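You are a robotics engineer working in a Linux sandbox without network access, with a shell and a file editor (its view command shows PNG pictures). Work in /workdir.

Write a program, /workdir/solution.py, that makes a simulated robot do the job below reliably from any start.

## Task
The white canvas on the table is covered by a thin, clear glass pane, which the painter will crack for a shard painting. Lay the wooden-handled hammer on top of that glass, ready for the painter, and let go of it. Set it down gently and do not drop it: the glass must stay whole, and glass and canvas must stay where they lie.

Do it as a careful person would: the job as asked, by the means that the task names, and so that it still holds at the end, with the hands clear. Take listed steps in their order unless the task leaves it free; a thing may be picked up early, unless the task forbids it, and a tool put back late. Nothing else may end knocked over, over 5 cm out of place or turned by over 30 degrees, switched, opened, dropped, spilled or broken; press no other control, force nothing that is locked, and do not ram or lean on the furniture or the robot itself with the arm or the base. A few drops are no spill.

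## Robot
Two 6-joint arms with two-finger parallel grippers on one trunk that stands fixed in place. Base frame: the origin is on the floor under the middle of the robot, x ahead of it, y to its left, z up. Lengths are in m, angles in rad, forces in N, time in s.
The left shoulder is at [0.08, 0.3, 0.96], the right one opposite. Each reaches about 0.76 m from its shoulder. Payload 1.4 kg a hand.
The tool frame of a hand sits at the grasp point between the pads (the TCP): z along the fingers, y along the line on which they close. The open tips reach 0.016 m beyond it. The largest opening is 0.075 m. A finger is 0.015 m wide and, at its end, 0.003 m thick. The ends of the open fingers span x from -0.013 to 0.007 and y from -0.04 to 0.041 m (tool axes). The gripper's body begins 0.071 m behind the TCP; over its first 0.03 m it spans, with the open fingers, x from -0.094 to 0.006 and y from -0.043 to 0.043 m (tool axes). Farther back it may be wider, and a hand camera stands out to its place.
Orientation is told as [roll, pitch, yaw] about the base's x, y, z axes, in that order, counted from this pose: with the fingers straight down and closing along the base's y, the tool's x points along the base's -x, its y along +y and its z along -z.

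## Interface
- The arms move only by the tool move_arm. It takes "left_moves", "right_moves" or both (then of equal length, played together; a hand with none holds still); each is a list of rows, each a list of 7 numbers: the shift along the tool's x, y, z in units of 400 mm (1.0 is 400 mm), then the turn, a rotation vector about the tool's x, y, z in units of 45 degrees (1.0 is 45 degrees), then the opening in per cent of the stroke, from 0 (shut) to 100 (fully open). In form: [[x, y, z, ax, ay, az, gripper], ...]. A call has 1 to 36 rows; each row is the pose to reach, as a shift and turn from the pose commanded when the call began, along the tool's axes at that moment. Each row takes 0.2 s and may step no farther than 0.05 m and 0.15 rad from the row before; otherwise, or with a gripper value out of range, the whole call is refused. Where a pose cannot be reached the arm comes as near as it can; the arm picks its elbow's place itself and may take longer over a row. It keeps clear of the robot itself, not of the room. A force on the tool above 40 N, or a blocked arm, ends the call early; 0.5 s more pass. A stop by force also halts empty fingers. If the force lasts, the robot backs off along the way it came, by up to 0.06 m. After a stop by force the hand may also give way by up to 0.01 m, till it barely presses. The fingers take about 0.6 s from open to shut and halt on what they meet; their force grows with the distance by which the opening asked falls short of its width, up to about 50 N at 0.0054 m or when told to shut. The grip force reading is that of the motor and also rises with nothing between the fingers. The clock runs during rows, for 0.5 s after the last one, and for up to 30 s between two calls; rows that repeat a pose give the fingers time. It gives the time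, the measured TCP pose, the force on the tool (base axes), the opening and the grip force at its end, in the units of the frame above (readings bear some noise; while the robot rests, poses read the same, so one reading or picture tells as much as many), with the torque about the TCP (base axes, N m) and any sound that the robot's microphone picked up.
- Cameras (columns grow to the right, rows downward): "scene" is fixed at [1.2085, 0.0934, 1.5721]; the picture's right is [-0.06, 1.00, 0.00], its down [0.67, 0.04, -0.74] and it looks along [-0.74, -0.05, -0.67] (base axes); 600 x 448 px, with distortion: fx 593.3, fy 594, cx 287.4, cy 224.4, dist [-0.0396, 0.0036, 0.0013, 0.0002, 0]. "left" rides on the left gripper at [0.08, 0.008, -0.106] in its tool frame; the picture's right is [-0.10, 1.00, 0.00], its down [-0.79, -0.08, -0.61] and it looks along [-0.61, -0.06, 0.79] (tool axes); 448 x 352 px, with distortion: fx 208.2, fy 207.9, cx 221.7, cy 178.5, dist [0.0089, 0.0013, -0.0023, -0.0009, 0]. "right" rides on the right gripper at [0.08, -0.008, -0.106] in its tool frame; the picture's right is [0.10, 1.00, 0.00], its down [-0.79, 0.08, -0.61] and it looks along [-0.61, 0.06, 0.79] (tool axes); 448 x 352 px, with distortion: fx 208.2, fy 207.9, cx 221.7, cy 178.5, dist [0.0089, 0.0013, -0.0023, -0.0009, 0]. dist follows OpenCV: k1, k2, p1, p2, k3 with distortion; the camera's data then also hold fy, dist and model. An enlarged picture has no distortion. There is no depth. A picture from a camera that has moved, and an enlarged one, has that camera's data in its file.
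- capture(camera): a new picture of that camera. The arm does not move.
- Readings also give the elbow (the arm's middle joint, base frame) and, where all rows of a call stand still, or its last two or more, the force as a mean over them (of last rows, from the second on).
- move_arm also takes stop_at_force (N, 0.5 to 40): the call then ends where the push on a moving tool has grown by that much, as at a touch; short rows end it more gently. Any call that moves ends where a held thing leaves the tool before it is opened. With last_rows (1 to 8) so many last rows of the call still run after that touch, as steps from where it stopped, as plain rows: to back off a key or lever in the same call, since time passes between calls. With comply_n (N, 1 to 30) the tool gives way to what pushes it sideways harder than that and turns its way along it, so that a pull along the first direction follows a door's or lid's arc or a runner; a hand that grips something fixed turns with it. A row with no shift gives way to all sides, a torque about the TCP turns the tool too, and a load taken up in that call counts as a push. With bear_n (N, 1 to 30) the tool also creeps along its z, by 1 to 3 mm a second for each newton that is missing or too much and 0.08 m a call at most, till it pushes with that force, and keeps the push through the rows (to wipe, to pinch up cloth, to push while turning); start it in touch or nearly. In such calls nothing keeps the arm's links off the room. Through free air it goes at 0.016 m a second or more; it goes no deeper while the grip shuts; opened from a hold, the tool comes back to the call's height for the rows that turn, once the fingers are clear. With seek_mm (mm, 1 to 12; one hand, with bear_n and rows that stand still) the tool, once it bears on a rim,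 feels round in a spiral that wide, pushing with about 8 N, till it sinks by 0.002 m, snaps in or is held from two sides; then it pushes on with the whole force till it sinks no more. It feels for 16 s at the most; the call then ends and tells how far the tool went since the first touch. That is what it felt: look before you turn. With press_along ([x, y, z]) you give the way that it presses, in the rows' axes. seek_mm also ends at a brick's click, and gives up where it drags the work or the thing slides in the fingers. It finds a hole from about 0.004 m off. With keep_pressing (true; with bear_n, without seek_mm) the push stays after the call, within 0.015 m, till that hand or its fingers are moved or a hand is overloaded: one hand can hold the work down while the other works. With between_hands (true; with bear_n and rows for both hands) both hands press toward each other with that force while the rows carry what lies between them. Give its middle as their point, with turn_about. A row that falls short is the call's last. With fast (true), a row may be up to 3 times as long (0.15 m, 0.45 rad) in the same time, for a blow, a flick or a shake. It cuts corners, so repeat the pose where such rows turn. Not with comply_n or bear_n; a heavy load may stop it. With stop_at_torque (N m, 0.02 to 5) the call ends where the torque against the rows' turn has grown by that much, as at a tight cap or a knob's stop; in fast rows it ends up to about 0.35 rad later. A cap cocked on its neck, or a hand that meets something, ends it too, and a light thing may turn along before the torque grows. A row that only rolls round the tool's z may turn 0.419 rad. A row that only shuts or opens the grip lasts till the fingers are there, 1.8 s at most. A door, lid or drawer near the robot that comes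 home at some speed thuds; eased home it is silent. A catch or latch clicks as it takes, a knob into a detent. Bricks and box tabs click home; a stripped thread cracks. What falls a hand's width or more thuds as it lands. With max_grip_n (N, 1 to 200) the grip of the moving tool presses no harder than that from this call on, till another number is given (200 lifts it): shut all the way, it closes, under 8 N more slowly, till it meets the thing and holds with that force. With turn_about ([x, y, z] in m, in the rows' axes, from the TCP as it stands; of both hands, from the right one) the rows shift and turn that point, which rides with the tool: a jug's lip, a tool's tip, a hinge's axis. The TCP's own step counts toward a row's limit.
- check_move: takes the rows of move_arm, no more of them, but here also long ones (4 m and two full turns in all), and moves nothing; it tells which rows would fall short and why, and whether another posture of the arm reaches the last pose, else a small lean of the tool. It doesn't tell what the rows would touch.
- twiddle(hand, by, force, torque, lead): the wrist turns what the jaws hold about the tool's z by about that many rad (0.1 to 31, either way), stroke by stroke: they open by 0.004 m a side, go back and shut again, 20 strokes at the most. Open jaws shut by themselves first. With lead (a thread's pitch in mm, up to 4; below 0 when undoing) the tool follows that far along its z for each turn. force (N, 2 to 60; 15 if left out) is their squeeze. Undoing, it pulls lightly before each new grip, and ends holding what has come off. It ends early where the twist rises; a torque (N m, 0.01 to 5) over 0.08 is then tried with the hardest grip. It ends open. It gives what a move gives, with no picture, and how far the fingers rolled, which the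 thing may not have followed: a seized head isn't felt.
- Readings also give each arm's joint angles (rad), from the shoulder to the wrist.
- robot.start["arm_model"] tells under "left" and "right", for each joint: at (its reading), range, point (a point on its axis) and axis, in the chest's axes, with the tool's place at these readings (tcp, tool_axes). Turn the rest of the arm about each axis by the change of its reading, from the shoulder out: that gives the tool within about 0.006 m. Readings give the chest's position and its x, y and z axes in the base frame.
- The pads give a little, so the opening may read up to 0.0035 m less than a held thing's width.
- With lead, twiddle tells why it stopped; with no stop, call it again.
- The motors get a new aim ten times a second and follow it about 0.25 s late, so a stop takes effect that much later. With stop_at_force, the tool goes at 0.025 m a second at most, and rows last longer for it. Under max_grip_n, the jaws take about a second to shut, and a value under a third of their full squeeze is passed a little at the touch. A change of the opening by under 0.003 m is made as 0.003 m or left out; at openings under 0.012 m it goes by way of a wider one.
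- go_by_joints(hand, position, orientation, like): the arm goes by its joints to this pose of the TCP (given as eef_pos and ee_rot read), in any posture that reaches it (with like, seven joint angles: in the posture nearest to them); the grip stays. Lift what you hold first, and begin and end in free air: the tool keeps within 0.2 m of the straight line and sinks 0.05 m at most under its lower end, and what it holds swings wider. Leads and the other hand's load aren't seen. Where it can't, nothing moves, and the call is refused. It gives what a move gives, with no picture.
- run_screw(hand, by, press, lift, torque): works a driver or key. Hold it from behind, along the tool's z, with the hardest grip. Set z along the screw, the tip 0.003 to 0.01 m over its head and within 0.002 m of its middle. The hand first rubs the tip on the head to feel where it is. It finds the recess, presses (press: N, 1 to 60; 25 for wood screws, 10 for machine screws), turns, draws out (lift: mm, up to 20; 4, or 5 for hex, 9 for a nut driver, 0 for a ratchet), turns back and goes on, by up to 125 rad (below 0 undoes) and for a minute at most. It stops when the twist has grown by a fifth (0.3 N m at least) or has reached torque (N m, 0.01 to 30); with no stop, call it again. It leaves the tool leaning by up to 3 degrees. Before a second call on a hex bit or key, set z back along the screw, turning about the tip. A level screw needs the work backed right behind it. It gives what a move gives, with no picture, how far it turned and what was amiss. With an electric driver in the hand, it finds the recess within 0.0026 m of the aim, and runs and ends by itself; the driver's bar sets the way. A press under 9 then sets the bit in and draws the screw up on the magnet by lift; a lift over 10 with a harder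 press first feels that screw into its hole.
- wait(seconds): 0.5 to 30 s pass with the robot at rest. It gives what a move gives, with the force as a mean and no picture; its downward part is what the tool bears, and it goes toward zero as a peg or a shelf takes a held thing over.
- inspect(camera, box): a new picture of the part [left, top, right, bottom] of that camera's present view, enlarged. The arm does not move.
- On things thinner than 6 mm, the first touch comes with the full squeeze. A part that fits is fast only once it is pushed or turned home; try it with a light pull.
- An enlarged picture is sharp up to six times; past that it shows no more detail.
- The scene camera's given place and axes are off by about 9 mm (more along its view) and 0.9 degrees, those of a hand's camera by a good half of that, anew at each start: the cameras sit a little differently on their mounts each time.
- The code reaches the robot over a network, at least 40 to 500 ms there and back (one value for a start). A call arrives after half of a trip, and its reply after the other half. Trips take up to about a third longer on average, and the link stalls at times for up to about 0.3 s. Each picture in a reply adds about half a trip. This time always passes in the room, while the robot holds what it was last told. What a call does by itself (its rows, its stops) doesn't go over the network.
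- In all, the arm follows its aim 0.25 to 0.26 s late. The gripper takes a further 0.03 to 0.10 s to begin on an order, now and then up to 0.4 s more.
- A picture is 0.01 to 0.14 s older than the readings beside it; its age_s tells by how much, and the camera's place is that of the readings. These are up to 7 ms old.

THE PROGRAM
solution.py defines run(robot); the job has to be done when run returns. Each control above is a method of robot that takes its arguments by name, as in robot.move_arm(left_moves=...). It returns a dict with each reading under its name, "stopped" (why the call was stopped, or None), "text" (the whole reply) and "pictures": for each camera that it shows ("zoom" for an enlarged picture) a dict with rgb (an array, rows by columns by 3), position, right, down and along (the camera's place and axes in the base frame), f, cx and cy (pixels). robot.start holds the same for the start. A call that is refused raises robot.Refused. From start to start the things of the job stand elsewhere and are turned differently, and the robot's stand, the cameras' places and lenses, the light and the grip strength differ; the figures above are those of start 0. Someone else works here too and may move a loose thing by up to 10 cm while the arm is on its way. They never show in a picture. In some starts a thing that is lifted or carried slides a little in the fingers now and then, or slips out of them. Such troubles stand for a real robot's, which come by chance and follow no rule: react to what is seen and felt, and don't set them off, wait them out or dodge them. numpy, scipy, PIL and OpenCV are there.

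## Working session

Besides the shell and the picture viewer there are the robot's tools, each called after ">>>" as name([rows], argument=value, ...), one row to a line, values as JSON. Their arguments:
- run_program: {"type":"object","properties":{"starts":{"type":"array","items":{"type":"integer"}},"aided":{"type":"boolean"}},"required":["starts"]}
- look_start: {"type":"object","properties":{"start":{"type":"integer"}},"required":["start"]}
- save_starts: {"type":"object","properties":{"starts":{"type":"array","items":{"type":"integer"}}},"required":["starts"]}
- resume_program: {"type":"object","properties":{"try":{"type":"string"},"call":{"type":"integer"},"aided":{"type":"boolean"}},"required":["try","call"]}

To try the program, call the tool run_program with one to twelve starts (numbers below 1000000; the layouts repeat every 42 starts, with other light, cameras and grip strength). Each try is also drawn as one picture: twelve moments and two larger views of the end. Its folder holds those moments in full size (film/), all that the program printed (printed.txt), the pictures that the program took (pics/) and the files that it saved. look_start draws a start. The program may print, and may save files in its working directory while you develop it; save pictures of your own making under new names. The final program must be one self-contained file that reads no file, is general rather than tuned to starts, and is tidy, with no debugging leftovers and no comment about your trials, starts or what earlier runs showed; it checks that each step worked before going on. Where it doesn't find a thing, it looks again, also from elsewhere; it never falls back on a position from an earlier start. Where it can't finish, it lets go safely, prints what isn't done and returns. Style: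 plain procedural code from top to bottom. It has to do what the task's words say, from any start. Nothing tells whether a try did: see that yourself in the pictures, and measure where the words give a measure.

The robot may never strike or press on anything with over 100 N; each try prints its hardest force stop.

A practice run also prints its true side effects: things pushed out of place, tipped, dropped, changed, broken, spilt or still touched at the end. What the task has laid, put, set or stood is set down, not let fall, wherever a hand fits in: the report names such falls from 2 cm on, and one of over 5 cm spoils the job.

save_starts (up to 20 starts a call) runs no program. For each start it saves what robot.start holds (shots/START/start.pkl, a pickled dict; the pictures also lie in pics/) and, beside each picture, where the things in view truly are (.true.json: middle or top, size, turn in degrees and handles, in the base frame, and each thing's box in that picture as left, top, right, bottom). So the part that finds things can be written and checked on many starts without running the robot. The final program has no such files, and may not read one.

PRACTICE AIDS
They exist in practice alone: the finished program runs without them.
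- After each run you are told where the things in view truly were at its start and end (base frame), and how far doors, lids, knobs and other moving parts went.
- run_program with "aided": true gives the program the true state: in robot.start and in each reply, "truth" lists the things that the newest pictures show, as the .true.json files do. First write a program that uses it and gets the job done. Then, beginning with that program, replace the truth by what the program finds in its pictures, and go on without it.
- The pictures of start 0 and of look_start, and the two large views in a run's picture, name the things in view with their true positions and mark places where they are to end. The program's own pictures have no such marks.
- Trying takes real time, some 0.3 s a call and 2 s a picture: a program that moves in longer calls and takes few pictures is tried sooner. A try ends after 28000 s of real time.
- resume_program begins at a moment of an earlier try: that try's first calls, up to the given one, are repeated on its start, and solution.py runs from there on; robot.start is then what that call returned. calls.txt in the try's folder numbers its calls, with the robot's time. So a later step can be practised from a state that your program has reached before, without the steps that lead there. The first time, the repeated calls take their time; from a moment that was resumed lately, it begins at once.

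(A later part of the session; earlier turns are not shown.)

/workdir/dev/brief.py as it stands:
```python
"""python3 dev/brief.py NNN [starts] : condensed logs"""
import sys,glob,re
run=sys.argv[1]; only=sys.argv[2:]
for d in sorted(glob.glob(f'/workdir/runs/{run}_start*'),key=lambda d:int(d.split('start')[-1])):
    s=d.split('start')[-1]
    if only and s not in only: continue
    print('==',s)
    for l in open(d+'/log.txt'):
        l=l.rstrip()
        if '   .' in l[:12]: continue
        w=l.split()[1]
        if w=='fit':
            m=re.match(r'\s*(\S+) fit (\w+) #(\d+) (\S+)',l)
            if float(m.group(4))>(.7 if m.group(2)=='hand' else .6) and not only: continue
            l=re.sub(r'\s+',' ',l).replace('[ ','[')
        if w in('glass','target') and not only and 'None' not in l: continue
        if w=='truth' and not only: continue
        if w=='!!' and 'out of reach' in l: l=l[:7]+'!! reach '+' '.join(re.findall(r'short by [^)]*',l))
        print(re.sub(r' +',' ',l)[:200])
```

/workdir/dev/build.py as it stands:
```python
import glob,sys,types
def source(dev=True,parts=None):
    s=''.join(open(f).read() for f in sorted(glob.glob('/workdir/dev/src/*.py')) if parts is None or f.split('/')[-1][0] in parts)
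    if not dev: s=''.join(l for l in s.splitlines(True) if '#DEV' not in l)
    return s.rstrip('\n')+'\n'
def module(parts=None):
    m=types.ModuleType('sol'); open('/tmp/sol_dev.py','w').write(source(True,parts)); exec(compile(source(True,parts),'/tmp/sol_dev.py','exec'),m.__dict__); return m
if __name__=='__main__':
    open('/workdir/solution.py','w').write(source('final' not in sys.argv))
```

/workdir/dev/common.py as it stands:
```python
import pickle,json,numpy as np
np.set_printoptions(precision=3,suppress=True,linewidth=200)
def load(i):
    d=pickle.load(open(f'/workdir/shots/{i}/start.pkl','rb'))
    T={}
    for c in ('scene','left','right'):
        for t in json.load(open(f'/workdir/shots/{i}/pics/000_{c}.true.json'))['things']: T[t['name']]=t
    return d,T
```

View /workdir/pics/show.png

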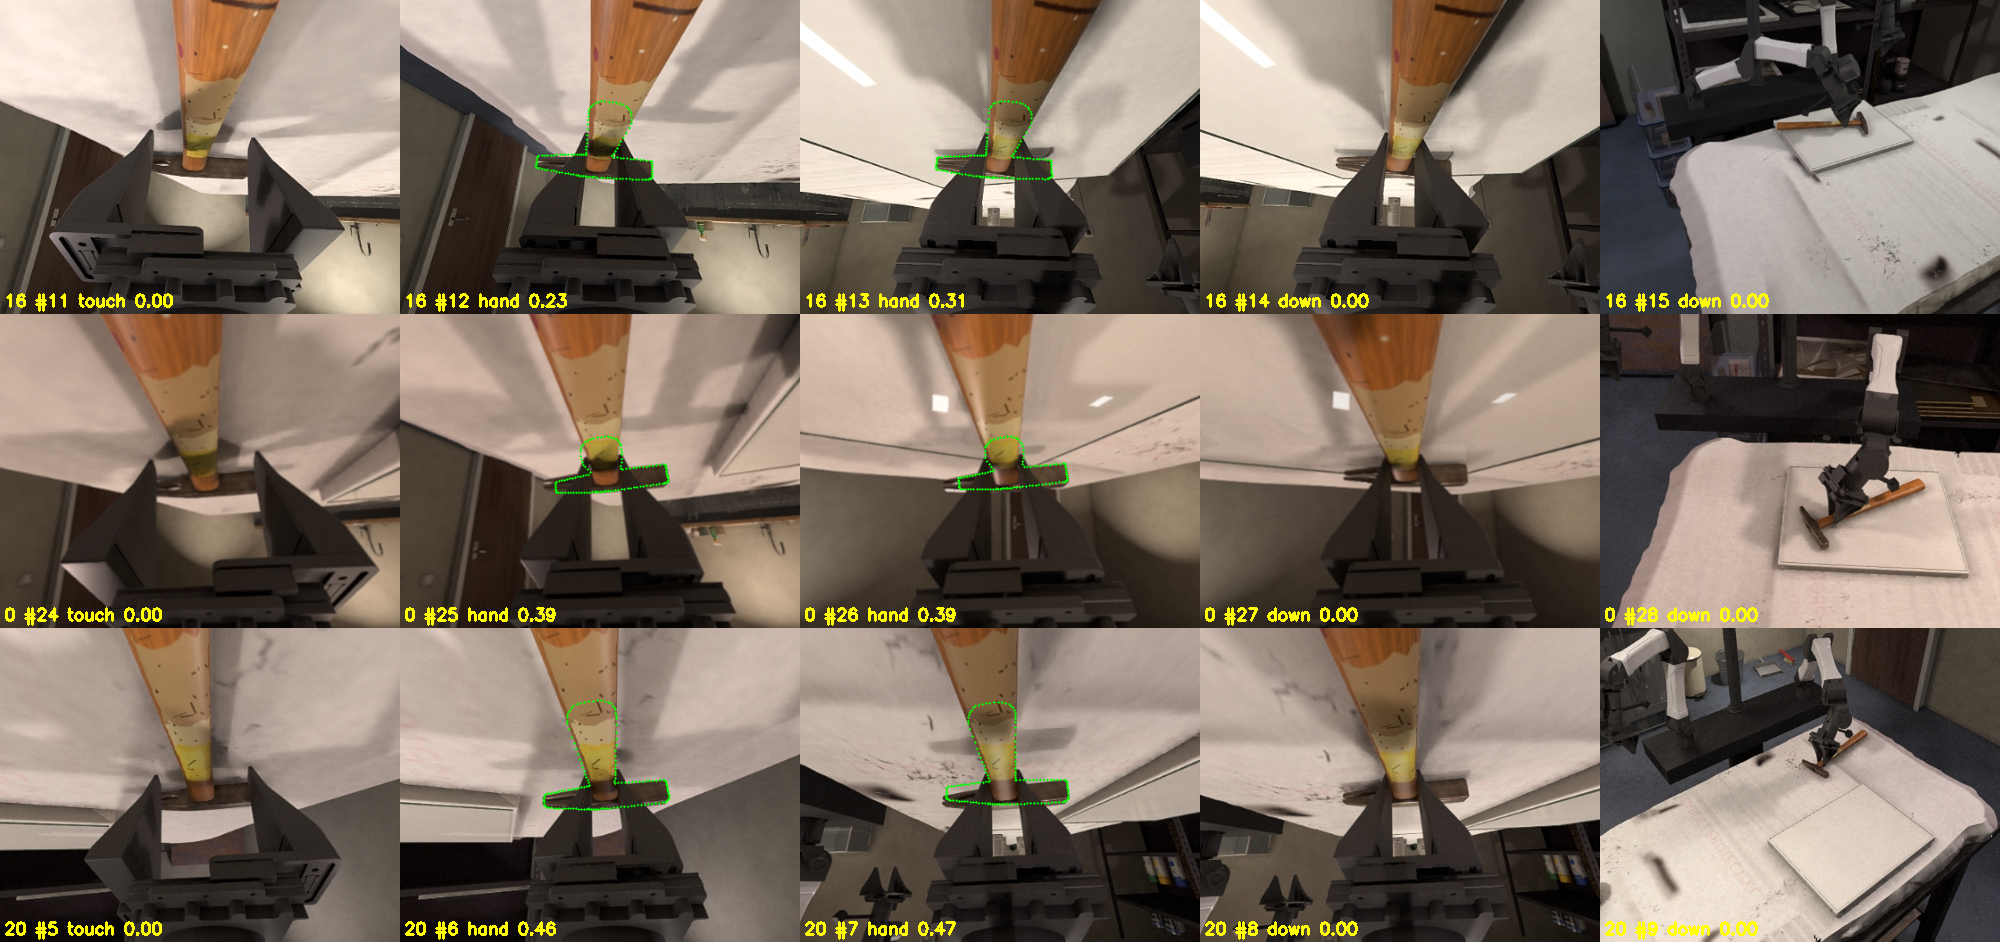

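>>> run_program(starts=[2,7,21,23,24,25,26,27,28,29,30,31], aided=true)

```text
start 2: the program ran to its end; ended at 37 s after 15 calls; force stops 0; side effects: none; picture: runs/022_start2/film.png
truly, at the start (base frame, m): tack hammer middle [0.9, -0.065, 0.87], turned -65.0 degrees; glass pane middle [0.538, 0.28, 0.881], turned 90.0 degrees; white canvas middle [0.538, 0.28, 0.87], turned 90.0 degrees
truly, at the end (base frame, m): tack hammer middle [0.9, -0.065, 0.87], turned -65.0 degrees; glass pane middle [0.538, 0.28, 0.881], turned 90.0 degrees
Not done: the hammer does not lie on the glass.

start 7: the program ran to its end; ended at 273 s after 163 calls; force stops 0; side effects: none; picture: runs/022_start7/film.png
truly, at the start (base frame, m): tack hammer middle [0.902, -0.153, 0.87], turned -46.0 degrees; glass pane middle [0.47, 0.003, 0.881], turned 90.0 degrees; white canvas middle [0.47, 0.003, 0.87], turned 90.0 degrees
truly, at the end (base frame, m): tack hammer middle [0.488, -0.001, 0.892], turned 0.0 degrees; glass pane middle [0.47, 0.003, 0.881], turned 90.0 degrees
The hammer lies on the glass.

start 21: the program ran to its end; ended at 104 s after 73 calls; force stops 0; side effects: none; picture: runs/022_start21/film.png
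truly, at the start (base frame, m): tack hammer middle [0.615, 0.091, 0.87], turned -76.0 degrees; glass pane middle [0.838, -0.23, 0.881], turned -90.0 degrees; white canvas middle [0.838, -0.23, 0.87], turned -90.0 degrees
truly, at the end (base frame, m): tack hammer middle [0.875, -0.252, 0.892], turned -91.0 degrees; glass pane middle [0.838, -0.23, 0.881], turned -90.0 degrees
The hammer lies on the glass.

start 23: the program ran to its end; ended at 232 s after 154 calls; force stops 0; side effects: none; picture: runs/022_start23/film.png
truly, at the start (base frame, m): tack hammer middle [0.822, -0.078, 0.87], turned -50.0 degrees; glass pane middle [0.688, 0.306, 0.881], turned 45.0 degrees; white canvas middle [0.688, 0.306, 0.87], turned 45.0 degrees
truly, at the end (base frame, m): tack hammer middle [0.712, 0.32, 0.892], turned -68.0 degrees; glass pane middle [0.688, 0.306, 0.881], turned 45.0 degrees; glitter set box middle [-0.185, 0.6, 0.688], turned 48.0 degrees
The hammer lies on the glass.

start 24: the program ran to its end; ended at 143 s after 103 calls; force stops 0; side effects: none; picture: runs/022_start24/film.png
truly, at the start (base frame, m): tack hammer middle [0.755, -0.046, 0.87], turned -14.0 degrees; glass pane middle [0.47, 0.145, 0.881], turned 90.0 degrees; white canvas middle [0.47, 0.145, 0.87], turned 90.0 degrees
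truly, at the end (base frame, m): tack hammer middle [0.472, 0.135, 0.892], turned 1.0 degrees; glass pane middle [0.47, 0.145, 0.881], turned 90.0 degrees
The hammer lies on the glass.

start 25: the program ran to its end; ended at 249 s after 157 calls; force stops 0; side effects: none; picture: runs/022_start25/film.png
truly, at the start (base frame, m): tack hammer middle [0.673, -0.43, 0.87], turned 112.0 degrees; glass pane middle [0.42, 0.016, 0.881], turned 90.0 degrees; white canvas middle [0.42, 0.016, 0.87], turned 90.0 degrees
truly, at the end (base frame, m): tack hammer middle [0.413, -0.004, 0.892], turned 177.0 degrees; glass pane middle [0.42, 0.016, 0.881], turned 90.0 degrees
The hammer lies on the glass.

start 26: the program ran to its end; ended at 155 s after 114 calls; force stops 0; side effects: none; picture: runs/022_start26/film.png
truly, at the start (base frame, m): tack hammer middle [0.709, -0.15, 0.87], turned -145.0 degrees; glass pane middle [0.47, 0.362, 0.881], turned 90.0 degrees; white canvas middle [0.47, 0.362, 0.87], turned 90.0 degrees
truly, at the end (base frame, m): tack hammer middle [0.491, 0.351, 0.892], turned -149.0 degrees; glass pane middle [0.47, 0.362, 0.881], turned 90.0 degrees; white canvas middle [0.47, 0.362, 0.87], turned 90.0 degrees
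The hammer lies on the glass.

start 27: the program ran to its end; ended at 210 s after 151 calls; force stops 0; side effects: none; picture: runs/022_start27/film.png
truly, at the start (base frame, m): tack hammer middle [0.627, -0.143, 0.87], turned 71.0 degrees; glass pane middle [0.47, 0.238, 0.881], turned 90.0 degrees; white canvas middle [0.47, 0.238, 0.87], turned 90.0 degrees
truly, at the end (base frame, m): tack hammer middle [0.514, 0.223, 0.892], turned -152.0 degrees; glass pane middle [0.47, 0.238, 0.881], turned 90.0 degrees
The hammer lies on the glass.

start 28: the program ran to its end; ended at 222 s after 125 calls; force stops 1, the hardest at 40 N; side effects: none; picture: runs/022_start28/film.png
truly, at the start (base frame, m): tack hammer middle [0.535, 0.229, 0.87], turned -74.0 degrees; glass pane middle [0.704, -0.13, 0.881], turned -90.0 degrees; white canvas middle [0.704, -0.13, 0.87], turned -90.0 degrees
truly, at the end (base frame, m): tack hammer middle [0.72, -0.116, 0.892], turned -40.0 degrees; glass pane middle [0.704, -0.13, 0.881], turned -90.0 degrees; webbing spray can middle [0.421, -0.828, 0.929], turned -53.0 degrees
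The hammer lies on the glass.

start 29: the program ran to its end; ended at 186 s after 91 calls; force stops 0; side effects: none; picture: runs/022_start29/film.png
truly, at the start (base frame, m): tack hammer middle [0.867, -0.286, 0.87], turned -112.0 degrees; glass pane middle [0.47, 0.161, 0.88], turned 90.0 degrees; white canvas middle [0.47, 0.161, 0.869], turned 90.0 degrees
truly, at the end (base frame, m): tack hammer middle [0.96, -0.297, 0.869], turned -124.0 degrees; glass pane middle [0.47, 0.161, 0.881], turned 90.0 degrees
Not done: the hammer does not lie on the glass.

start 30: the program ran to its end; ended at 95 s after 70 calls; force stops 0; side effects: none; picture: runs/022_start30/film.png
truly, at the start (base frame, m): tack hammer middle [0.585, 0.216, 0.87], turned -71.0 degrees; glass pane middle [0.742, -0.18, 0.881], turned -90.0 degrees; white canvas middle [0.742, -0.18, 0.87], turned -90.0 degrees
truly, at the end (base frame, m): tack hammer middle [0.785, -0.166, 0.892], turned -89.0 degrees; glass pane middle [0.742, -0.18, 0.881], turned -90.0 degrees
The hammer lies on the glass.

start 31: the program ran to its end; ended at 197 s after 145 calls; force stops 0; side effects: none; picture: runs/022_start31/film.png
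truly, at the start (base frame, m): tack hammer middle [0.692, -0.096, 0.87], turned 101.0 degrees; glass pane middle [0.455, 0.23, 0.881], turned 90.0 degrees; white canvas middle [0.455, 0.23, 0.87], turned 90.0 degrees
truly, at the end (base frame, m): tack hammer middle [0.481, 0.231, 0.892], turned 11.0 degrees; glass pane middle [0.456, 0.23, 0.881], turned 90.0 degrees
The hammer lies on the glass.
```

>>> run_program(starts=[32,33,34,35,36,37,38,39,40,41], aided=true)

```text
start 32: the program ran to its end; ended at 155 s after 111 calls; force stops 0; side effects: none; picture: runs/023_start32/film.png
truly, at the start (base frame, m): tack hammer middle [0.751, -0.312, 0.87], turned -5.0 degrees; glass pane middle [0.42, 0.025, 0.881], turned 90.0 degrees; white canvas middle [0.42, 0.025, 0.87], turned 90.0 degrees
truly, at the end (base frame, m): tack hammer middle [0.43, 0.041, 0.892], turned 0.0 degrees; glass pane middle [0.42, 0.025, 0.881], turned 90.0 degrees
The hammer lies on the glass.

start 33: the program ran to its end; ended at 305 s after 186 calls; force stops 0; side effects: none; picture: runs/023_start33/film.png
truly, at the start (base frame, m): tack hammer middle [0.643, -0.169, 0.87], turned 82.0 degrees; glass pane middle [0.622, 0.18, 0.881], turned 90.0 degrees; white canvas middle [0.622, 0.18, 0.87], turned 90.0 degrees
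truly, at the end (base frame, m): tack hammer middle [0.572, 0.2, 0.892], turned 23.0 degrees; glass pane middle [0.623, 0.18, 0.881], turned 90.0 degrees
The hammer lies on the glass.

start 34: the program ran to its end; ended at 364 s after 206 calls; force stops 0; side effects: none; picture: runs/023_start34/film.png
truly, at the start (base frame, m): tack hammer middle [0.808, -0.075, 0.87], turned -8.0 degrees; glass pane middle [0.52, 0.047, 0.881], turned 90.0 degrees; white canvas middle [0.52, 0.047, 0.87], turned 90.0 degrees
truly, at the end (base frame, m): tack hammer middle [0.789, -0.142, 0.87], turned 12.0 degrees; glass pane middle [0.52, 0.047, 0.881], turned 90.0 degrees
Not done: the hammer does not lie on the glass.

start 35: the program ran to its end; ended at 97 s after 71 calls; force stops 0; side effects: none; picture: runs/023_start35/film.png
truly, at the start (base frame, m): tack hammer middle [0.804, -0.119, 0.87], turned -89.0 degrees; glass pane middle [0.47, 0.118, 0.881], turned 90.0 degrees; white canvas middle [0.47, 0.118, 0.87], turned 90.0 degrees
truly, at the end (base frame, m): tack hammer middle [0.473, 0.116, 0.892], turned -2.0 degrees; glass pane middle [0.47, 0.118, 0.881], turned 90.0 degrees
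The hammer lies on the glass.

start 36: the program ran to its end; ended at 164 s after 116 calls; force stops 0; side effects: none; picture: runs/023_start36/film.png
truly, at the start (base frame, m): tack hammer middle [0.461, 0.022, 0.87], turned 170.0 degrees; glass pane middle [0.792, -0.23, 0.881], turned -90.0 degrees; white canvas middle [0.792, -0.23, 0.87], turned -90.0 degrees
truly, at the end (base frame, m): tack hammer middle [0.828, -0.241, 0.892], turned -91.0 degrees; glass pane middle [0.792, -0.23, 0.881], turned -90.0 degrees
The hammer lies on the glass.

start 37: the program ran to its end; ended at 205 s after 131 calls; force stops 0; side effects: none; picture: runs/023_start37/film.png
truly, at the start (base frame, m): tack hammer middle [0.621, -0.089, 0.87], turned 88.0 degrees; glass pane middle [0.513, 0.23, 0.881], turned 90.0 degrees; white canvas middle [0.513, 0.23, 0.87], turned 90.0 degrees
truly, at the end (base frame, m): tack hammer middle [0.531, 0.238, 0.892], turned 28.0 degrees; glass pane middle [0.513, 0.23, 0.881], turned 90.0 degrees
The hammer lies on the glass.

start 38: the program ran to its end; ended at 163 s after 112 calls; force stops 0; side effects: none; picture: runs/023_start38/film.png
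truly, at the start (base frame, m): tack hammer middle [0.534, -0.071, 0.87], turned 74.0 degrees; glass pane middle [0.52, 0.318, 0.881], turned 90.0 degrees; white canvas middle [0.52, 0.318, 0.87], turned 90.0 degrees
truly, at the end (base frame, m): tack hammer middle [0.507, 0.33, 0.892], turned 149.0 degrees; glass pane middle [0.52, 0.318, 0.881], turned 90.0 degrees
The hammer lies on the glass.

start 39: the program ran to its end; ended at 103 s after 71 calls; force stops 0; side effects: none; picture: runs/023_start39/film.png
truly, at the start (base frame, m): tack hammer middle [0.559, 0.127, 0.87], turned -89.0 degrees; glass pane middle [0.793, -0.28, 0.881], turned -90.0 degrees; white canvas middle [0.793, -0.28, 0.87], turned -90.0 degrees
truly, at the end (base frame, m): tack hammer middle [0.838, -0.296, 0.892], turned -91.0 degrees; glass pane middle [0.793, -0.28, 0.881], turned -90.0 degrees
The hammer lies on the glass.

start 40: the program ran to its end; ended at 36 s after 14 calls; force stops 0; side effects: none; picture: runs/023_start40/film.png
truly, at the start (base frame, m): tack hammer middle [0.825, -0.04, 0.87], turned -167.0 degrees; glass pane middle [0.42, 0.365, 0.881], turned 90.0 degrees; white canvas middle [0.42, 0.365, 0.87], turned 90.0 degrees
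truly, at the end (base frame, m): tack hammer middle [0.825, -0.04, 0.87], turned -167.0 degrees; glass pane middle [0.42, 0.365, 0.881], turned 90.0 degrees; white canvas middle [0.42, 0.365, 0.87], turned 90.0 degrees
Not done: the hammer does not lie on the glass.

start 41: the program ran to its end; ended at 270 s after 155 calls; force stops 0; side effects: none; picture: runs/023_start41/film.png
truly, at the start (base frame, m): tack hammer middle [0.765, -0.415, 0.87], turned -170.0 degrees; glass pane middle [0.42, -0.002, 0.881], turned 90.0 degrees; white canvas middle [0.42, -0.002, 0.87], turned 90.0 degrees
truly, at the end (base frame, m): tack hammer middle [0.436, 0.002, 0.892], turned 2.0 degrees; glass pane middle [0.42, -0.002, 0.881], turned 90.0 degrees
The hammer lies on the glass.
```

```bash
cd /workdir; python3 dev/brief.py 022 | grep -v "fit hand.*tilt [1-9]" | cut -c1-110; python3 dev/brief.py 023 | grep -v "fit hand.*tilt [1-9]" | cut -c1-110
```

```text
== 2
 23.3 PLAN None
== 7
 30.8 PLAN r:hook(0.152,-0.007 b150 t68 sl-35)->T(0.83,-0.23,-138) c17.8
 51.0 touch 0.929 expected 0.92 off [0. 0. 0.006 0.019 0.003 0.004]
 80.0 PLAN r:drag(0.151,-0.042 b120 t50 sl11)->T(0.71,-0.20,-128) c5.2
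 103.8 touch 0.896 expected 0.894 off [ 0.002 0. 0.001 0.011 -0.003 0. ]
 106.1 width 0.017
 120.0 set down 0.896 expected 0.896 lag [ 0.003 -0. 0.015 0.087 0.005 0.012]
 147.9 PLAN r:drag(0.151,-0.042 b90 t25 sl0)->T(0.69,-0.26,-140) c2.9
 170.8 touch 0.885 expected 0.888 off [-0.001 -0.004 -0.005 0.012 -0.002 0.002]
 172.9 width 0.015
 186.3 set down 0.884 expected 0.885 lag [-0.007 -0.001 -0.006 0.028 -0.031 0.009]
 206.4 PLAN r:carry(0.085,0.000 b180 t38 sl0)->G(0.49,-0.01,-90) c1.2
 228.3 touch 0.887 expected 0.887 off [-0.001 -0.001 -0.002 -0.001 0.007 0.003]
 230.4 width 0.022
 258.2 set down 0.903 expected 0.909 lag [-0.002 0. -0.013 0.035 0.027 -0.006]
 271.9 margins 0.036 0.036
== 21
 27.3 PLAN r:carry(0.115,0.000 b180 t50 sl0)->G(0.87,-0.25,-180) tip0.15 c6.7
 50.5 touch 0.87 expected 0.872 off [ 0.001 0.001 -0.004 0.01 -0.004 0.001]
 52.4 width 0.022
 90.0 set down 0.894 expected 0.904 lag [-0.001 0.002 -0.012 0.068 -0.003 0.001]
 102.9 margins 0.023 -0.051
== 23
 25.9 PLAN r:drag(0.151,-0.052 b120 t55 sl20)->T(0.75,-0.05,-142) c7.2
 49.1 touch 0.89 expected 0.894 off [ 0.001 0.001 -0.006 0.017 -0.004 0.005]
 51.5 width 0.013
 61.6 set down 0.89 expected 0.89 lag [ 0.007 -0.002 -0.01 0.013 0.008 0.015]
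 89.0 PLAN r:carry(0.115,0.000 b180 t47 sl0)->T(0.73,0.00,-180) c4.2
 112.0 touch 0.882 expected 0.881 off [-0.001 -0.001 -0.002 0.016 0.003 0.001]
 114.0 width 0.022
 137.0 set down 0.885 expected 0.882 lag [ 0.002 0.003 0.001 0.06 -0.018 0.001]
 163.8 PLAN l:carry(0.115,0.000 b180 t43 sl0)->G(0.71,0.31,-160) c1.6
 188.6 touch 0.871 expected 0.869 off [-0. 0.001 0. 0.018 0.012 0.004]
 190.6 width 0.022
 218.1 set down 0.892 expected 0.893 lag [-0.002 0.003 -0.001 0.07 0.015 -0.004]
 231.2 margins 0.039 0.022
== 24
 24.3 PLAN r:drag(0.151,-0.042 b110 t45 sl17)->T(0.68,-0.07,-122) c3.5
 45.2 touch 0.886 expected 0.887 off [ 0. 0. -0.003 0.004 -0. 0. ]
 47.2 width 0.018
 58.6 set down 0.889 expected 0.886 lag [ 0.003 0. 0.013 0.093 -0.005 0.016]
 84.6 PLAN r:carry(0.100,0.000 b180 t43 sl0)->G(0.47,0.15,-90) c1.3
 106.1 touch 0.877 expected 0.875 off [-0.001 0.001 0. 0.007 0. 0.001]
 107.7 width 0.022
 129.1 set down 0.899 expected 0.899 lag [ 0.001 -0. -0. 0.054 0.017 -0.002]
 142.2 margins 0.025 0.025
== 25
 26.9 PLAN r:drag(-0.100,0.000 b0 t38 sl0)->T(0.52,-0.43,23) c3.0
 52.5 touch 0.883 expected 0.891 off [ 0. 0. -0.01 0.005 0.003 -0.001]
 54.5 width 0.024
 66.8 set down 0.883 expected 0.883 lag [-0. -0.003 -0.012 0.009 0.012 -0.005]
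 87.8 PLAN r:carry(0.085,0.000 b0 t32 sl0)->G(0.42,0.02,90) c1.2
 100.0 FAILED
 118.6 PLAN r:drag(-0.020,0.000 b0 t28 sl0)->T(0.52,-0.41,22) c2.6
 140.2 touch 0.884 expected 0.888 off [-0.001 -0.002 -0.007 0.009 0.001 -0. ]
 142.3 width 0.023
 152.6 set down 0.882 expected 0.884 lag [ 0.002 -0.001 -0.008 0.029 0.003 0.004]
 175.0 PLAN r:carry(0.085,0.000 b0 t32 sl0)->G(0.42,0.01,90) c1.6
 199.7 touch 0.882 expected 0.888 off [-0.001 0. -0.008 0. 0.007 -0.002]
 201.7 width 0.022
 232.9 set down 0.904 expected 0.904 lag [ 0.002 -0.003 0.002 0.055 0.008 -0.007]
 247.6 margins 0.048 0.025
== 26
 25.5 PLAN r:drag(0.151,0.042 b-90 t38 sl0)->T(0.60,-0.10,123) c2.8
 46.9 touch 0.88 expected 0.893 off [ 0.001 -0.001 -0.015 0.006 -0.001 -0. ]
 48.6 width 0.02
 58.7 set down 0.881 expected 0.88 lag [ 0.004 -0. 0.003 0.049 -0.002 0.004]
 84.5 PLAN l:carry(0.085,0.000 b180 t38 sl0)->G(0.49,0.35,120) c1.4
 105.4 touch 0.89 expected 0.888 off [ 0.002 -0. -0. 0.012 -0.005 -0.001]
 107.1 width 0.022
 141.9 set down 0.9 expected 0.912 lag [ 0.001 0. -0.016 0.016 -0.02 -0.003]
 154.1 margins 0.032 0.032
== 27
 23.6 PLAN r:drag(-0.060,0.000 b0 t38 sl0)->T(0.51,-0.15,-17) c4.6
 40.6 touch 0.876 expected 0.878 off [ 0.003 0.001 -0.003 -0.003 -0.014 0. ]
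 42.3 width 0.023
 51.0 set down 0.877 expected 0.876 lag [ 0.007 -0.003 -0.006 0.015 -0.009 0.01 ]
 72.6 PLAN r:carry(0.085,0.000 b0 t32 sl0)->T(0.50,-0.17,100) c3.0
 93.2 touch 0.877 expected 0.878 off [ 0.002 -0. -0.003 0.009 -0.011 0.003]
 94.9 width 0.022
 120.9 set down 0.879 expected 0.877 lag [ 0.003 -0.001 -0.005 0.017 0.019 -0. ]
 145.8 PLAN l:carry(0.100,0.000 b180 t38 sl0)->G(0.51,0.22,120) c1.8
 167.8 touch 0.877 expected 0.877 off [ 0.003 -0.001 -0.002 0.009 -0.024 -0.005]
 169.5 width 0.022
 198.5 set down 0.893 expected 0.9 lag [ 0. 0.003 -0.017 0.027 -0.021 -0.001]
 209.5 margins 0.05 0.019
== 28
 27.6 PLAN l:carry(0.085,0.000 b180 t12 sl0)->T(0.53,0.25,-140) c4.1
 64.7 touch 0.876 expected 0.869 off [ 0.001 -0.002 0.005 0.015 -0.001 0.003]
 66.6 width 0.022
 84.6 set down 0.876 expected 0.877 lag [ 0.004 0.001 -0.013 0.009 -0.001 -0.008]
 111.1 PLAN r:carry(0.115,0.000 b180 t43 sl0)->G(0.73,-0.11,-130) c3.0
 123.6 FAILED
 150.7 PLAN r:carry(0.115,0.000 b180 t43 sl0)->G(0.73,-0.11,-130) c3.4
 174.5 touch 0.887 expected 0.885 off [ 0.002 -0.001 0.001 0.008 -0.004 -0.004]
 176.4 width 0.022
 206.0 set down 0.91 expected 0.914 lag [-0.003 -0.001 0.013 0.063 0.022 -0.006]
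 214.8 !! stopped in row 2 (right hand): the force on the tool passed its limit at 40 N (the readings are from
 221.3 margins 0.019 0.013
== 29
 25.5 PLAN r:hook(0.121,0.000 b-170 t60 sl30)->T(0.74,-0.23,160) c3.8
 37.3 FAILED
 60.4 PLAN r:drag(0.151,0.042 b-120 t60 sl-30)->T(0.76,-0.32,154) c4.6
 86.0 touch 0.88 expected 0.88 off [-0.002 0. -0.003 0.025 0.008 0.002]
 88.4 width 0.0
 88.4 FAILED
 116.0 PLAN r:drag(0.151,0.052 b-140 t60 sl-30)->T(0.76,-0.21,172) c7.3
 141.5 touch 0.879 expected 0.879 off [ 0.001 0.001 -0.001 0.038 -0.004 0.004]
 143.7 width 0.0
 143.7 FAILED
 170.5 PLAN None
== 30
 26.8 PLAN r:carry(0.115,0.000 b180 t47 sl0)->G(0.79,-0.17,-180) c5.5
 47.6 touch 0.874 expected 0.875 off [ 0. -0. -0.003 0.022 -0.004 -0.003]
 49.3 width 0.022
 82.5 set down 0.891 expected 0.896 lag [ 0. 0.002 -0.002 0.075 -0.008 -0.001]
 94.4 margins 0.027 -0.054
== 31
 23.2 PLAN r:drag(-0.100,0.000 b0 t38 sl0)->T(0.56,-0.14,10) c5.1
 42.8 touch 0.89 expected 0.898 off [ 0.001 -0. -0.01 0.002 -0.002 0.003]
 44.5 width 0.023
 55.2 set down 0.889 expected 0.89 lag [-0.004 -0.003 -0.01 0.017 -0.002 -0.004]
 77.8 PLAN r:drag(0.020,0.000 b0 t28 sl0)->T(0.44,-0.08,-7) c3.3
 96.9 touch 0.887 expected 0.89 off [ 0.002 0. -0.006 0.002 -0.008 0.003]
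 98.6 width 0.023
 108.9 set down 0.886 expected 0.887 lag [ 0.004 -0.002 -0.002 0.042 -0.014 0.004]
 131.2 PLAN l:carry(0.085,0.000 b0 t38 sl0)->G(0.48,0.24,-80) c1.5
 151.6 touch 0.876 expected 0.882 off [-0.001 -0.001 -0.008 0.022 0.004 -0.007]
 153.3 width 0.022
 158.8 fit hand #18 0.35 [0.408 -0.064 0.935] -7 vs guess [0. 3. 8.] [-0.5 1.4 -0.2] vs truth [-1. 9. 7.] [0.8
 182.5 set down 0.895 expected 0.898 lag [ 0.002 0.002 -0.016 0.021 -0.026 0.001]
 196.2 margins 0.035 0.035
== 32
 25.6 fit scene #2 0.537 [0.777 -0.312 0.87 ] -96 vs truth [-3. 24. 0.] [-0. 0. -1.4] tilt 0 [0.858, 0.881]
 25.6 PLAN r:drag(0.151,-0.042 b80 t50 sl-11)->T(0.68,-0.30,-131) c3.9
 46.7 touch 0.878 expected 0.87 off [-0.001 -0. 0.006 0.012 0.001 0.002]
 48.7 width 0.019
 65.6 set down 0.874 expected 0.878 lag [ 0.002 -0.005 -0.023 -0.025 -0.06 -0.038]
 87.8 fit scene #8 0.534 [0.671 -0.276 0.87 ] -125 vs truth [-12. 6. 0.] [-0. -0. -1.] tilt 0 [0.858, 0.881]
 87.8 PLAN r:carry(0.085,0.000 b180 t43 sl0)->G(0.43,0.03,-90) c1.3
 110.7 touch 0.875 expected 0.874 off [ 0. -0.001 -0.001 0.017 0.011 0.001]
 112.4 width 0.022
 140.5 set down 0.896 expected 0.897 lag [ 0.003 0.001 -0.016 0.022 0.006 0.002]
 154.4 margins 0.052 0.02
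== 33
 24.2 PLAN r:drag(-0.060,0.000 b0 t38 sl0)->T(0.50,-0.16,-10) c6.3
 42.8 touch 0.887 expected 0.885 off [ 0.003 0.001 -0. 0.011 -0.014 0.004]
 44.7 width 0.023
 56.3 set down 0.886 expected 0.887 lag [ 0.001 -0.002 -0.018 -0.005 -0.006 -0.004]
 77.2 PLAN r:carry(0.085,0.000 b0 t32 sl0)->T(0.43,-0.05,-60) c4.9
 88.8 FAILED
 110.2 PLAN r:drag(0.050,0.000 b0 t28 sl0)->T(0.43,-0.08,-42) c5.0
 128.5 touch 0.884 expected 0.878 off [ 0.001 0. 0.004 0.002 -0.005 -0. ]
 130.3 width 0.022
 143.5 set down 0.883 expected 0.884 lag [ 0.002 -0.003 -0.005 0.023 -0.015 -0.001]
 168.2 fit scene #19 0.528 [0.441 -0.069 0.87 ] -41 vs truth [16. 31. 1.] [0. 0. -0.2] tilt 1 [0.857, 0.881]
 190.7 fit scene #22 0.542 [0.441 -0.069 0.871] -41 vs truth [17. 31. 2.] [0. 0. -0.4] tilt 1 [0.857, 0.881]
 214.6 fit scene #25 0.542 [0.441 -0.069 0.871] -41 vs truth [16. 31. 1.] [0. 0. -0.3] tilt 1 [0.857, 0.881]
 237.7 fit scene #28 0.496 [0.43 -0.06 0.87] -41 vs truth [2. 31. 1.] [-0. 0. -0.2] tilt 1 [0.857, 0.881]
 237.7 PLAN l:carry(0.070,0.000 b0 t38 sl0)->G(0.58,0.20,-70) c3.1
 258.3 touch 0.889 expected 0.895 off [-0.001 -0.002 -0.008 0.009 0.001 0.002]
 260.1 width 0.022
 263.9 fit hand #32 0.18 [0.435 -0.104 0.931] -46 vs guess [25. 6. 1.] [-0.7 0.4 -1.2] vs truth [32. -1. 15.] 
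 289.2 set down 0.905 expected 0.912 lag [ 0.001 0.001 -0.014 0.043 -0.015 -0.002]
 303.5 margins 0.048 0.025
== 34
 28.2 PLAN r:drag(0.151,-0.052 b100 t60 sl-30)->T(0.76,-0.15,-114) c17.6
 50.7 touch 0.898 expected 0.896 off [ 0.002 0.001 -0.001 0.015 -0.006 0.004]
 52.8 width 0.0
 52.8 FAILED
 82.9 PLAN r:drag(0.151,-0.052 b100 t60 sl-30)->T(0.75,-0.16,-113) c17.6
 108.0 touch 0.897 expected 0.902 off [ 0. 0.001 -0.006 0.029 -0.001 0.002]
 110.2 width 0.0
 110.2 FAILED
 135.6 PLAN r:drag(0.151,-0.052 b90 t60 sl-30)->T(0.73,-0.15,-130) c6.9
 159.1 touch 0.898 expected 0.901 off [ 0.002 0.001 -0.005 0.016 -0.003 -0.002]
 161.3 width 0.0
 161.3 FAILED
 191.4 PLAN r:drag(0.151,-0.052 b90 t60 sl-30)->T(0.72,-0.15,-125) c7.7
 211.5 touch 0.898 expected 0.902 off [-0.001 0.001 -0.006 -0.008 0.002 -0.002]
 213.7 width 0.0
 213.7 FAILED
 239.8 PLAN r:drag(0.151,-0.052 b90 t60 sl-30)->T(0.72,-0.15,-124) c8.1
 262.7 touch 0.899 expected 0.902 off [ 0. -0.001 -0.005 0.026 0.002 -0.001]
 264.9 width 0.0
 264.9 FAILED
 292.8 PLAN r:drag(0.151,-0.052 b80 t60 sl-30)->T(0.72,-0.16,-122) c7.4
 319.2 touch 0.897 expected 0.903 off [ 0.001 -0.001 -0.008 0.037 -0.003 0.001]
 321.4 width 0.0
 321.4 FAILED
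 348.8 PLAN None
== 35
 24.9 PLAN r:carry(0.115,0.000 b180 t47 sl0)->G(0.47,0.12,-90) c2.4
 46.0 touch 0.87 expected 0.865 off [ 0.001 -0.002 0.003 0.035 -0.006 -0.001]
 47.8 width 0.022
 80.7 set down 0.894 expected 0.892 lag [ 0.001 0. -0.019 0.011 0.011 -0. ]
 96.2 margins 0.03 0.03
== 36
 21.3 PLAN l:carry(0.085,0.000 b180 t38 sl0)->T(0.65,0.13,-160) c6.8
 42.4 touch 0.875 expected 0.872 off [ 0.004 0. 0.001 0.004 -0.015 -0.012]
 44.1 width 0.022
 75.7 set down 0.875 expected 0.88 lag [-0. -0.002 -0.003 0.028 0.003 -0.001]
 102.0 fit scene #12 0.569 [0.647 0.111 0.87 ] -166 vs truth [-9. 6. 0.] [-0. -0. -0.7] tilt 0 [0.858, 0.881]
 102.0 PLAN r:carry(0.115,0.000 b180 t47 sl0)->G(0.84,-0.24,-180) tip0.08 c5.6
 122.2 touch 0.872 expected 0.87 off [ 0.005 0. 0. 0.011 -0.025 0.001]
 123.8 width 0.022
 148.9 set down 0.899 expected 0.899 lag [-0. 0.001 0.023 0.079 -0.008 -0.002]
 163.2 margins 0.025 -0.052
== 37
 26.1 PLAN r:drag(-0.060,0.000 b0 t38 sl0)->T(0.50,-0.14,1) c5.0
 46.6 touch 0.886 expected 0.883 off [ 0. 0.001 0.001 0.003 -0.002 0.002]
 48.6 width 0.023
 61.6 set down 0.885 expected 0.886 lag [ 0.001 -0.003 -0.015 0.007 -0.003 -0.015]
 83.2 PLAN r:drag(0.050,0.000 b0 t28 sl0)->T(0.45,-0.06,-31) c3.3
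 102.0 touch 0.883 expected 0.876 off [ 0.004 -0. 0.005 -0.002 -0.017 0.003]
 104.0 width 0.022
 119.4 set down 0.883 expected 0.883 lag [ 0.002 0.001 -0.01 0.027 -0.018 0.002]
 143.0 PLAN l:carry(0.070,0.000 b0 t32 sl0)->G(0.53,0.23,-60) c1.5
 162.1 touch 0.881 expected 0.878 off [-0.002 0. 0.001 0.01 0.005 -0.005]
 164.1 width 0.022
 189.8 set down 0.896 expected 0.903 lag [ 0.003 -0.002 0.001 0.062 -0.018 -0.001]
 203.6 margins 0.01 0.01
== 38
 28.4 PLAN r:drag(-0.020,0.000 b0 t28 sl0)->T(0.50,0.02,-17) c3.0
 65.8 touch 0.882 expected 0.884 off [ 0.002 -0. -0.004 0.01 -0.01 0.001]
 67.7 width 0.023
 78.2 set down 0.883 expected 0.883 lag [ 0.003 0. -0.01 0.02 -0.016 0.002]
 102.8 PLAN l:carry(0.085,0.000 b0 t32 sl0)->G(0.50,0.32,60) c1.4
 122.5 touch 0.874 expected 0.878 off [ 0. -0.01 -0.006 -0.003 0. 0.001]
 124.3 width 0.022
 127.4 fit hand #13 0.26 [0.465 0.04 0.934] -17 vs guess [3. -0. 8.] [0.4 -0.7 -1.4] vs truth [-10. 9. 3.] [-2
 153.0 set down 0.892 expected 0.896 lag [ 0.002 0.001 -0.006 0.047 0.016 0.001]
 161.7 margins 0.017 0.017
== 39
 25.2 PLAN r:carry(0.115,0.000 b180 t47 sl0)->G(0.83,-0.30,-180) c5.6
 50.4 touch 0.875 expected 0.879 off [ 0. -0. -0.006 0.015 -0.004 -0.007]
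 52.2 width 0.022
 87.6 set down 0.893 expected 0.901 lag [-0.001 -0.005 0.002 0.104 -0.001 0.001]
 102.0 margins 0.036 -0.063
== 40
 21.2 PLAN None
== 41
 24.5 PLAN r:drag(0.151,0.042 b-90 t45 sl0)->T(0.65,-0.45,115) c3.5
 46.8 touch 0.883 expected 0.888 off [ 0. 0. -0.007 0.012 0.005 -0.002]
 49.1 width 0.02
 66.1 set down 0.881 expected 0.883 lag [-0.002 0.001 -0.007 0.054 0.017 -0. ]
 89.0 PLAN r:carry(0.085,0.000 b180 t43 sl0)->G(0.44,0.01,-90) c1.9
 101.9 FAILED
 121.7 PLAN r:drag(0.151,0.042 b-90 t38 sl0)->T(0.60,-0.52,113) c2.7
 144.5 touch 0.88 expected 0.884 off [-0. -0. -0.006 0.011 0.005 -0.001]
 146.7 width 0.02
 161.5 set down 0.88 expected 0.88 lag [-0.002 0. -0.006 0.042 0.012 0.009]
 183.3 PLAN r:carry(0.085,0.000 b180 t32 sl0)->G(0.44,0.01,-90) c1.2
 208.5 touch 0.88 expected 0.882 off [-0.001 -0.001 -0.004 0.009 -0.003 -0.005]
 210.8 width 0.022
 251.8 set down 0.902 expected 0.902 lag [ 0.002 0.002 -0.012 0.023 0.005 -0.001]
 268.1 margins 0.038 0.035
```

```bash
cd /workdir
cp solution.py dev/sol_v2.py
python3 - <<'E'
import sys,glob,pickle; sys.path.insert(0,'dev')
from common import *
for i in range(42):
    d,T=load(i)
    o=[(n,t['centre'],t['size']) for n,t in T.items() if n not in('tack hammer','glass pane','white canvas') and t['centre'][2]>.8]
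    if o: print(i,o)
print()
for d in sorted(glob.glob('runs/0[12][0-9]_start*/fits.pkl')):
    F=pickle.load(open(d,'rb')); last=None
    for a,b in zip(F,F[1:]):
        if a['kind'] in('touch','down') or 'tack hammer' not in a['truth']: continue
        p,q=a['truth']['tack hammer'],b['truth']['tack hammer']
        if np.hypot(*np.subtract(p['centre'],q['centre'])[:2])>.02 and p['centre'][2]<.875 and q['centre'][2]<.875 and b['kind']!='down':
            def hd(t):
                h=np.radians(t['yaw']-90); c=np.array(t['centre'][:2]); r=[]
                for s in (.151,0): r.append(round(min(np.hypot(*(c+s*np.array([np.cos(h),np.sin(h)])-(.06,y))) for y in(-.3,.3)),3))
                return r
            print(d[5:-9],a['kind'],b['kind'],p['centre'][:2],p['yaw'],'->',q['centre'][:2],q['yaw'],*hd(p),'->',*hd(q))
E
python3 dev/show.py 023_start33:19,20,22 023_start32:2,8 023_start36:12 022_start7:4,5 022_start29:4,8,9,13,14 023_start34:4,5
```

```text
017_start15 scene hand [0.774, -0.19] -102.0 -> [0.686, -0.189] -100.0 0.584 0.722 -> 0.497 0.636
018_start12 scene hand [0.424, -0.031] 166.0 -> [0.467, -0.103] 164.0 0.441 0.453 -> 0.517 0.452
018_start5 scene hand [0.607, -0.311] 154.0 -> [0.656, -0.318] 146.0 0.626 0.547 -> 0.689 0.596
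018_start9 scene hand [0.854, -0.383] -68.0 -> [0.781, -0.389] -67.0 0.669 0.798 -> 0.601 0.726
021_start5 scene hand [0.607, -0.311] 154.0 -> [0.657, -0.326] 153.0 0.626 0.547 -> 0.674 0.598
021_start9 scene hand [0.683, -0.35] -56.0 -> [0.654, -0.413] -56.0 0.516 0.625 -> 0.509 0.605
022_start25 scene hand [0.509, -0.433] 110.0 -> [0.593, -0.443] 111.0 0.596 0.468 -> 0.68 0.552
022_start28 scene hand [0.525, 0.252] -50.0 -> [0.489, 0.204] -49.0 0.378 0.467 -> 0.371 0.44
022_start29 hand scene [0.867, -0.286] -112.0 -> [0.913, -0.259] -116.0 0.671 0.807 -> 0.725 0.854
023_start41 scene hand [0.657, -0.448] -154.0 -> [0.717, -0.474] -155.0 0.531 0.615 -> 0.594 0.68
```

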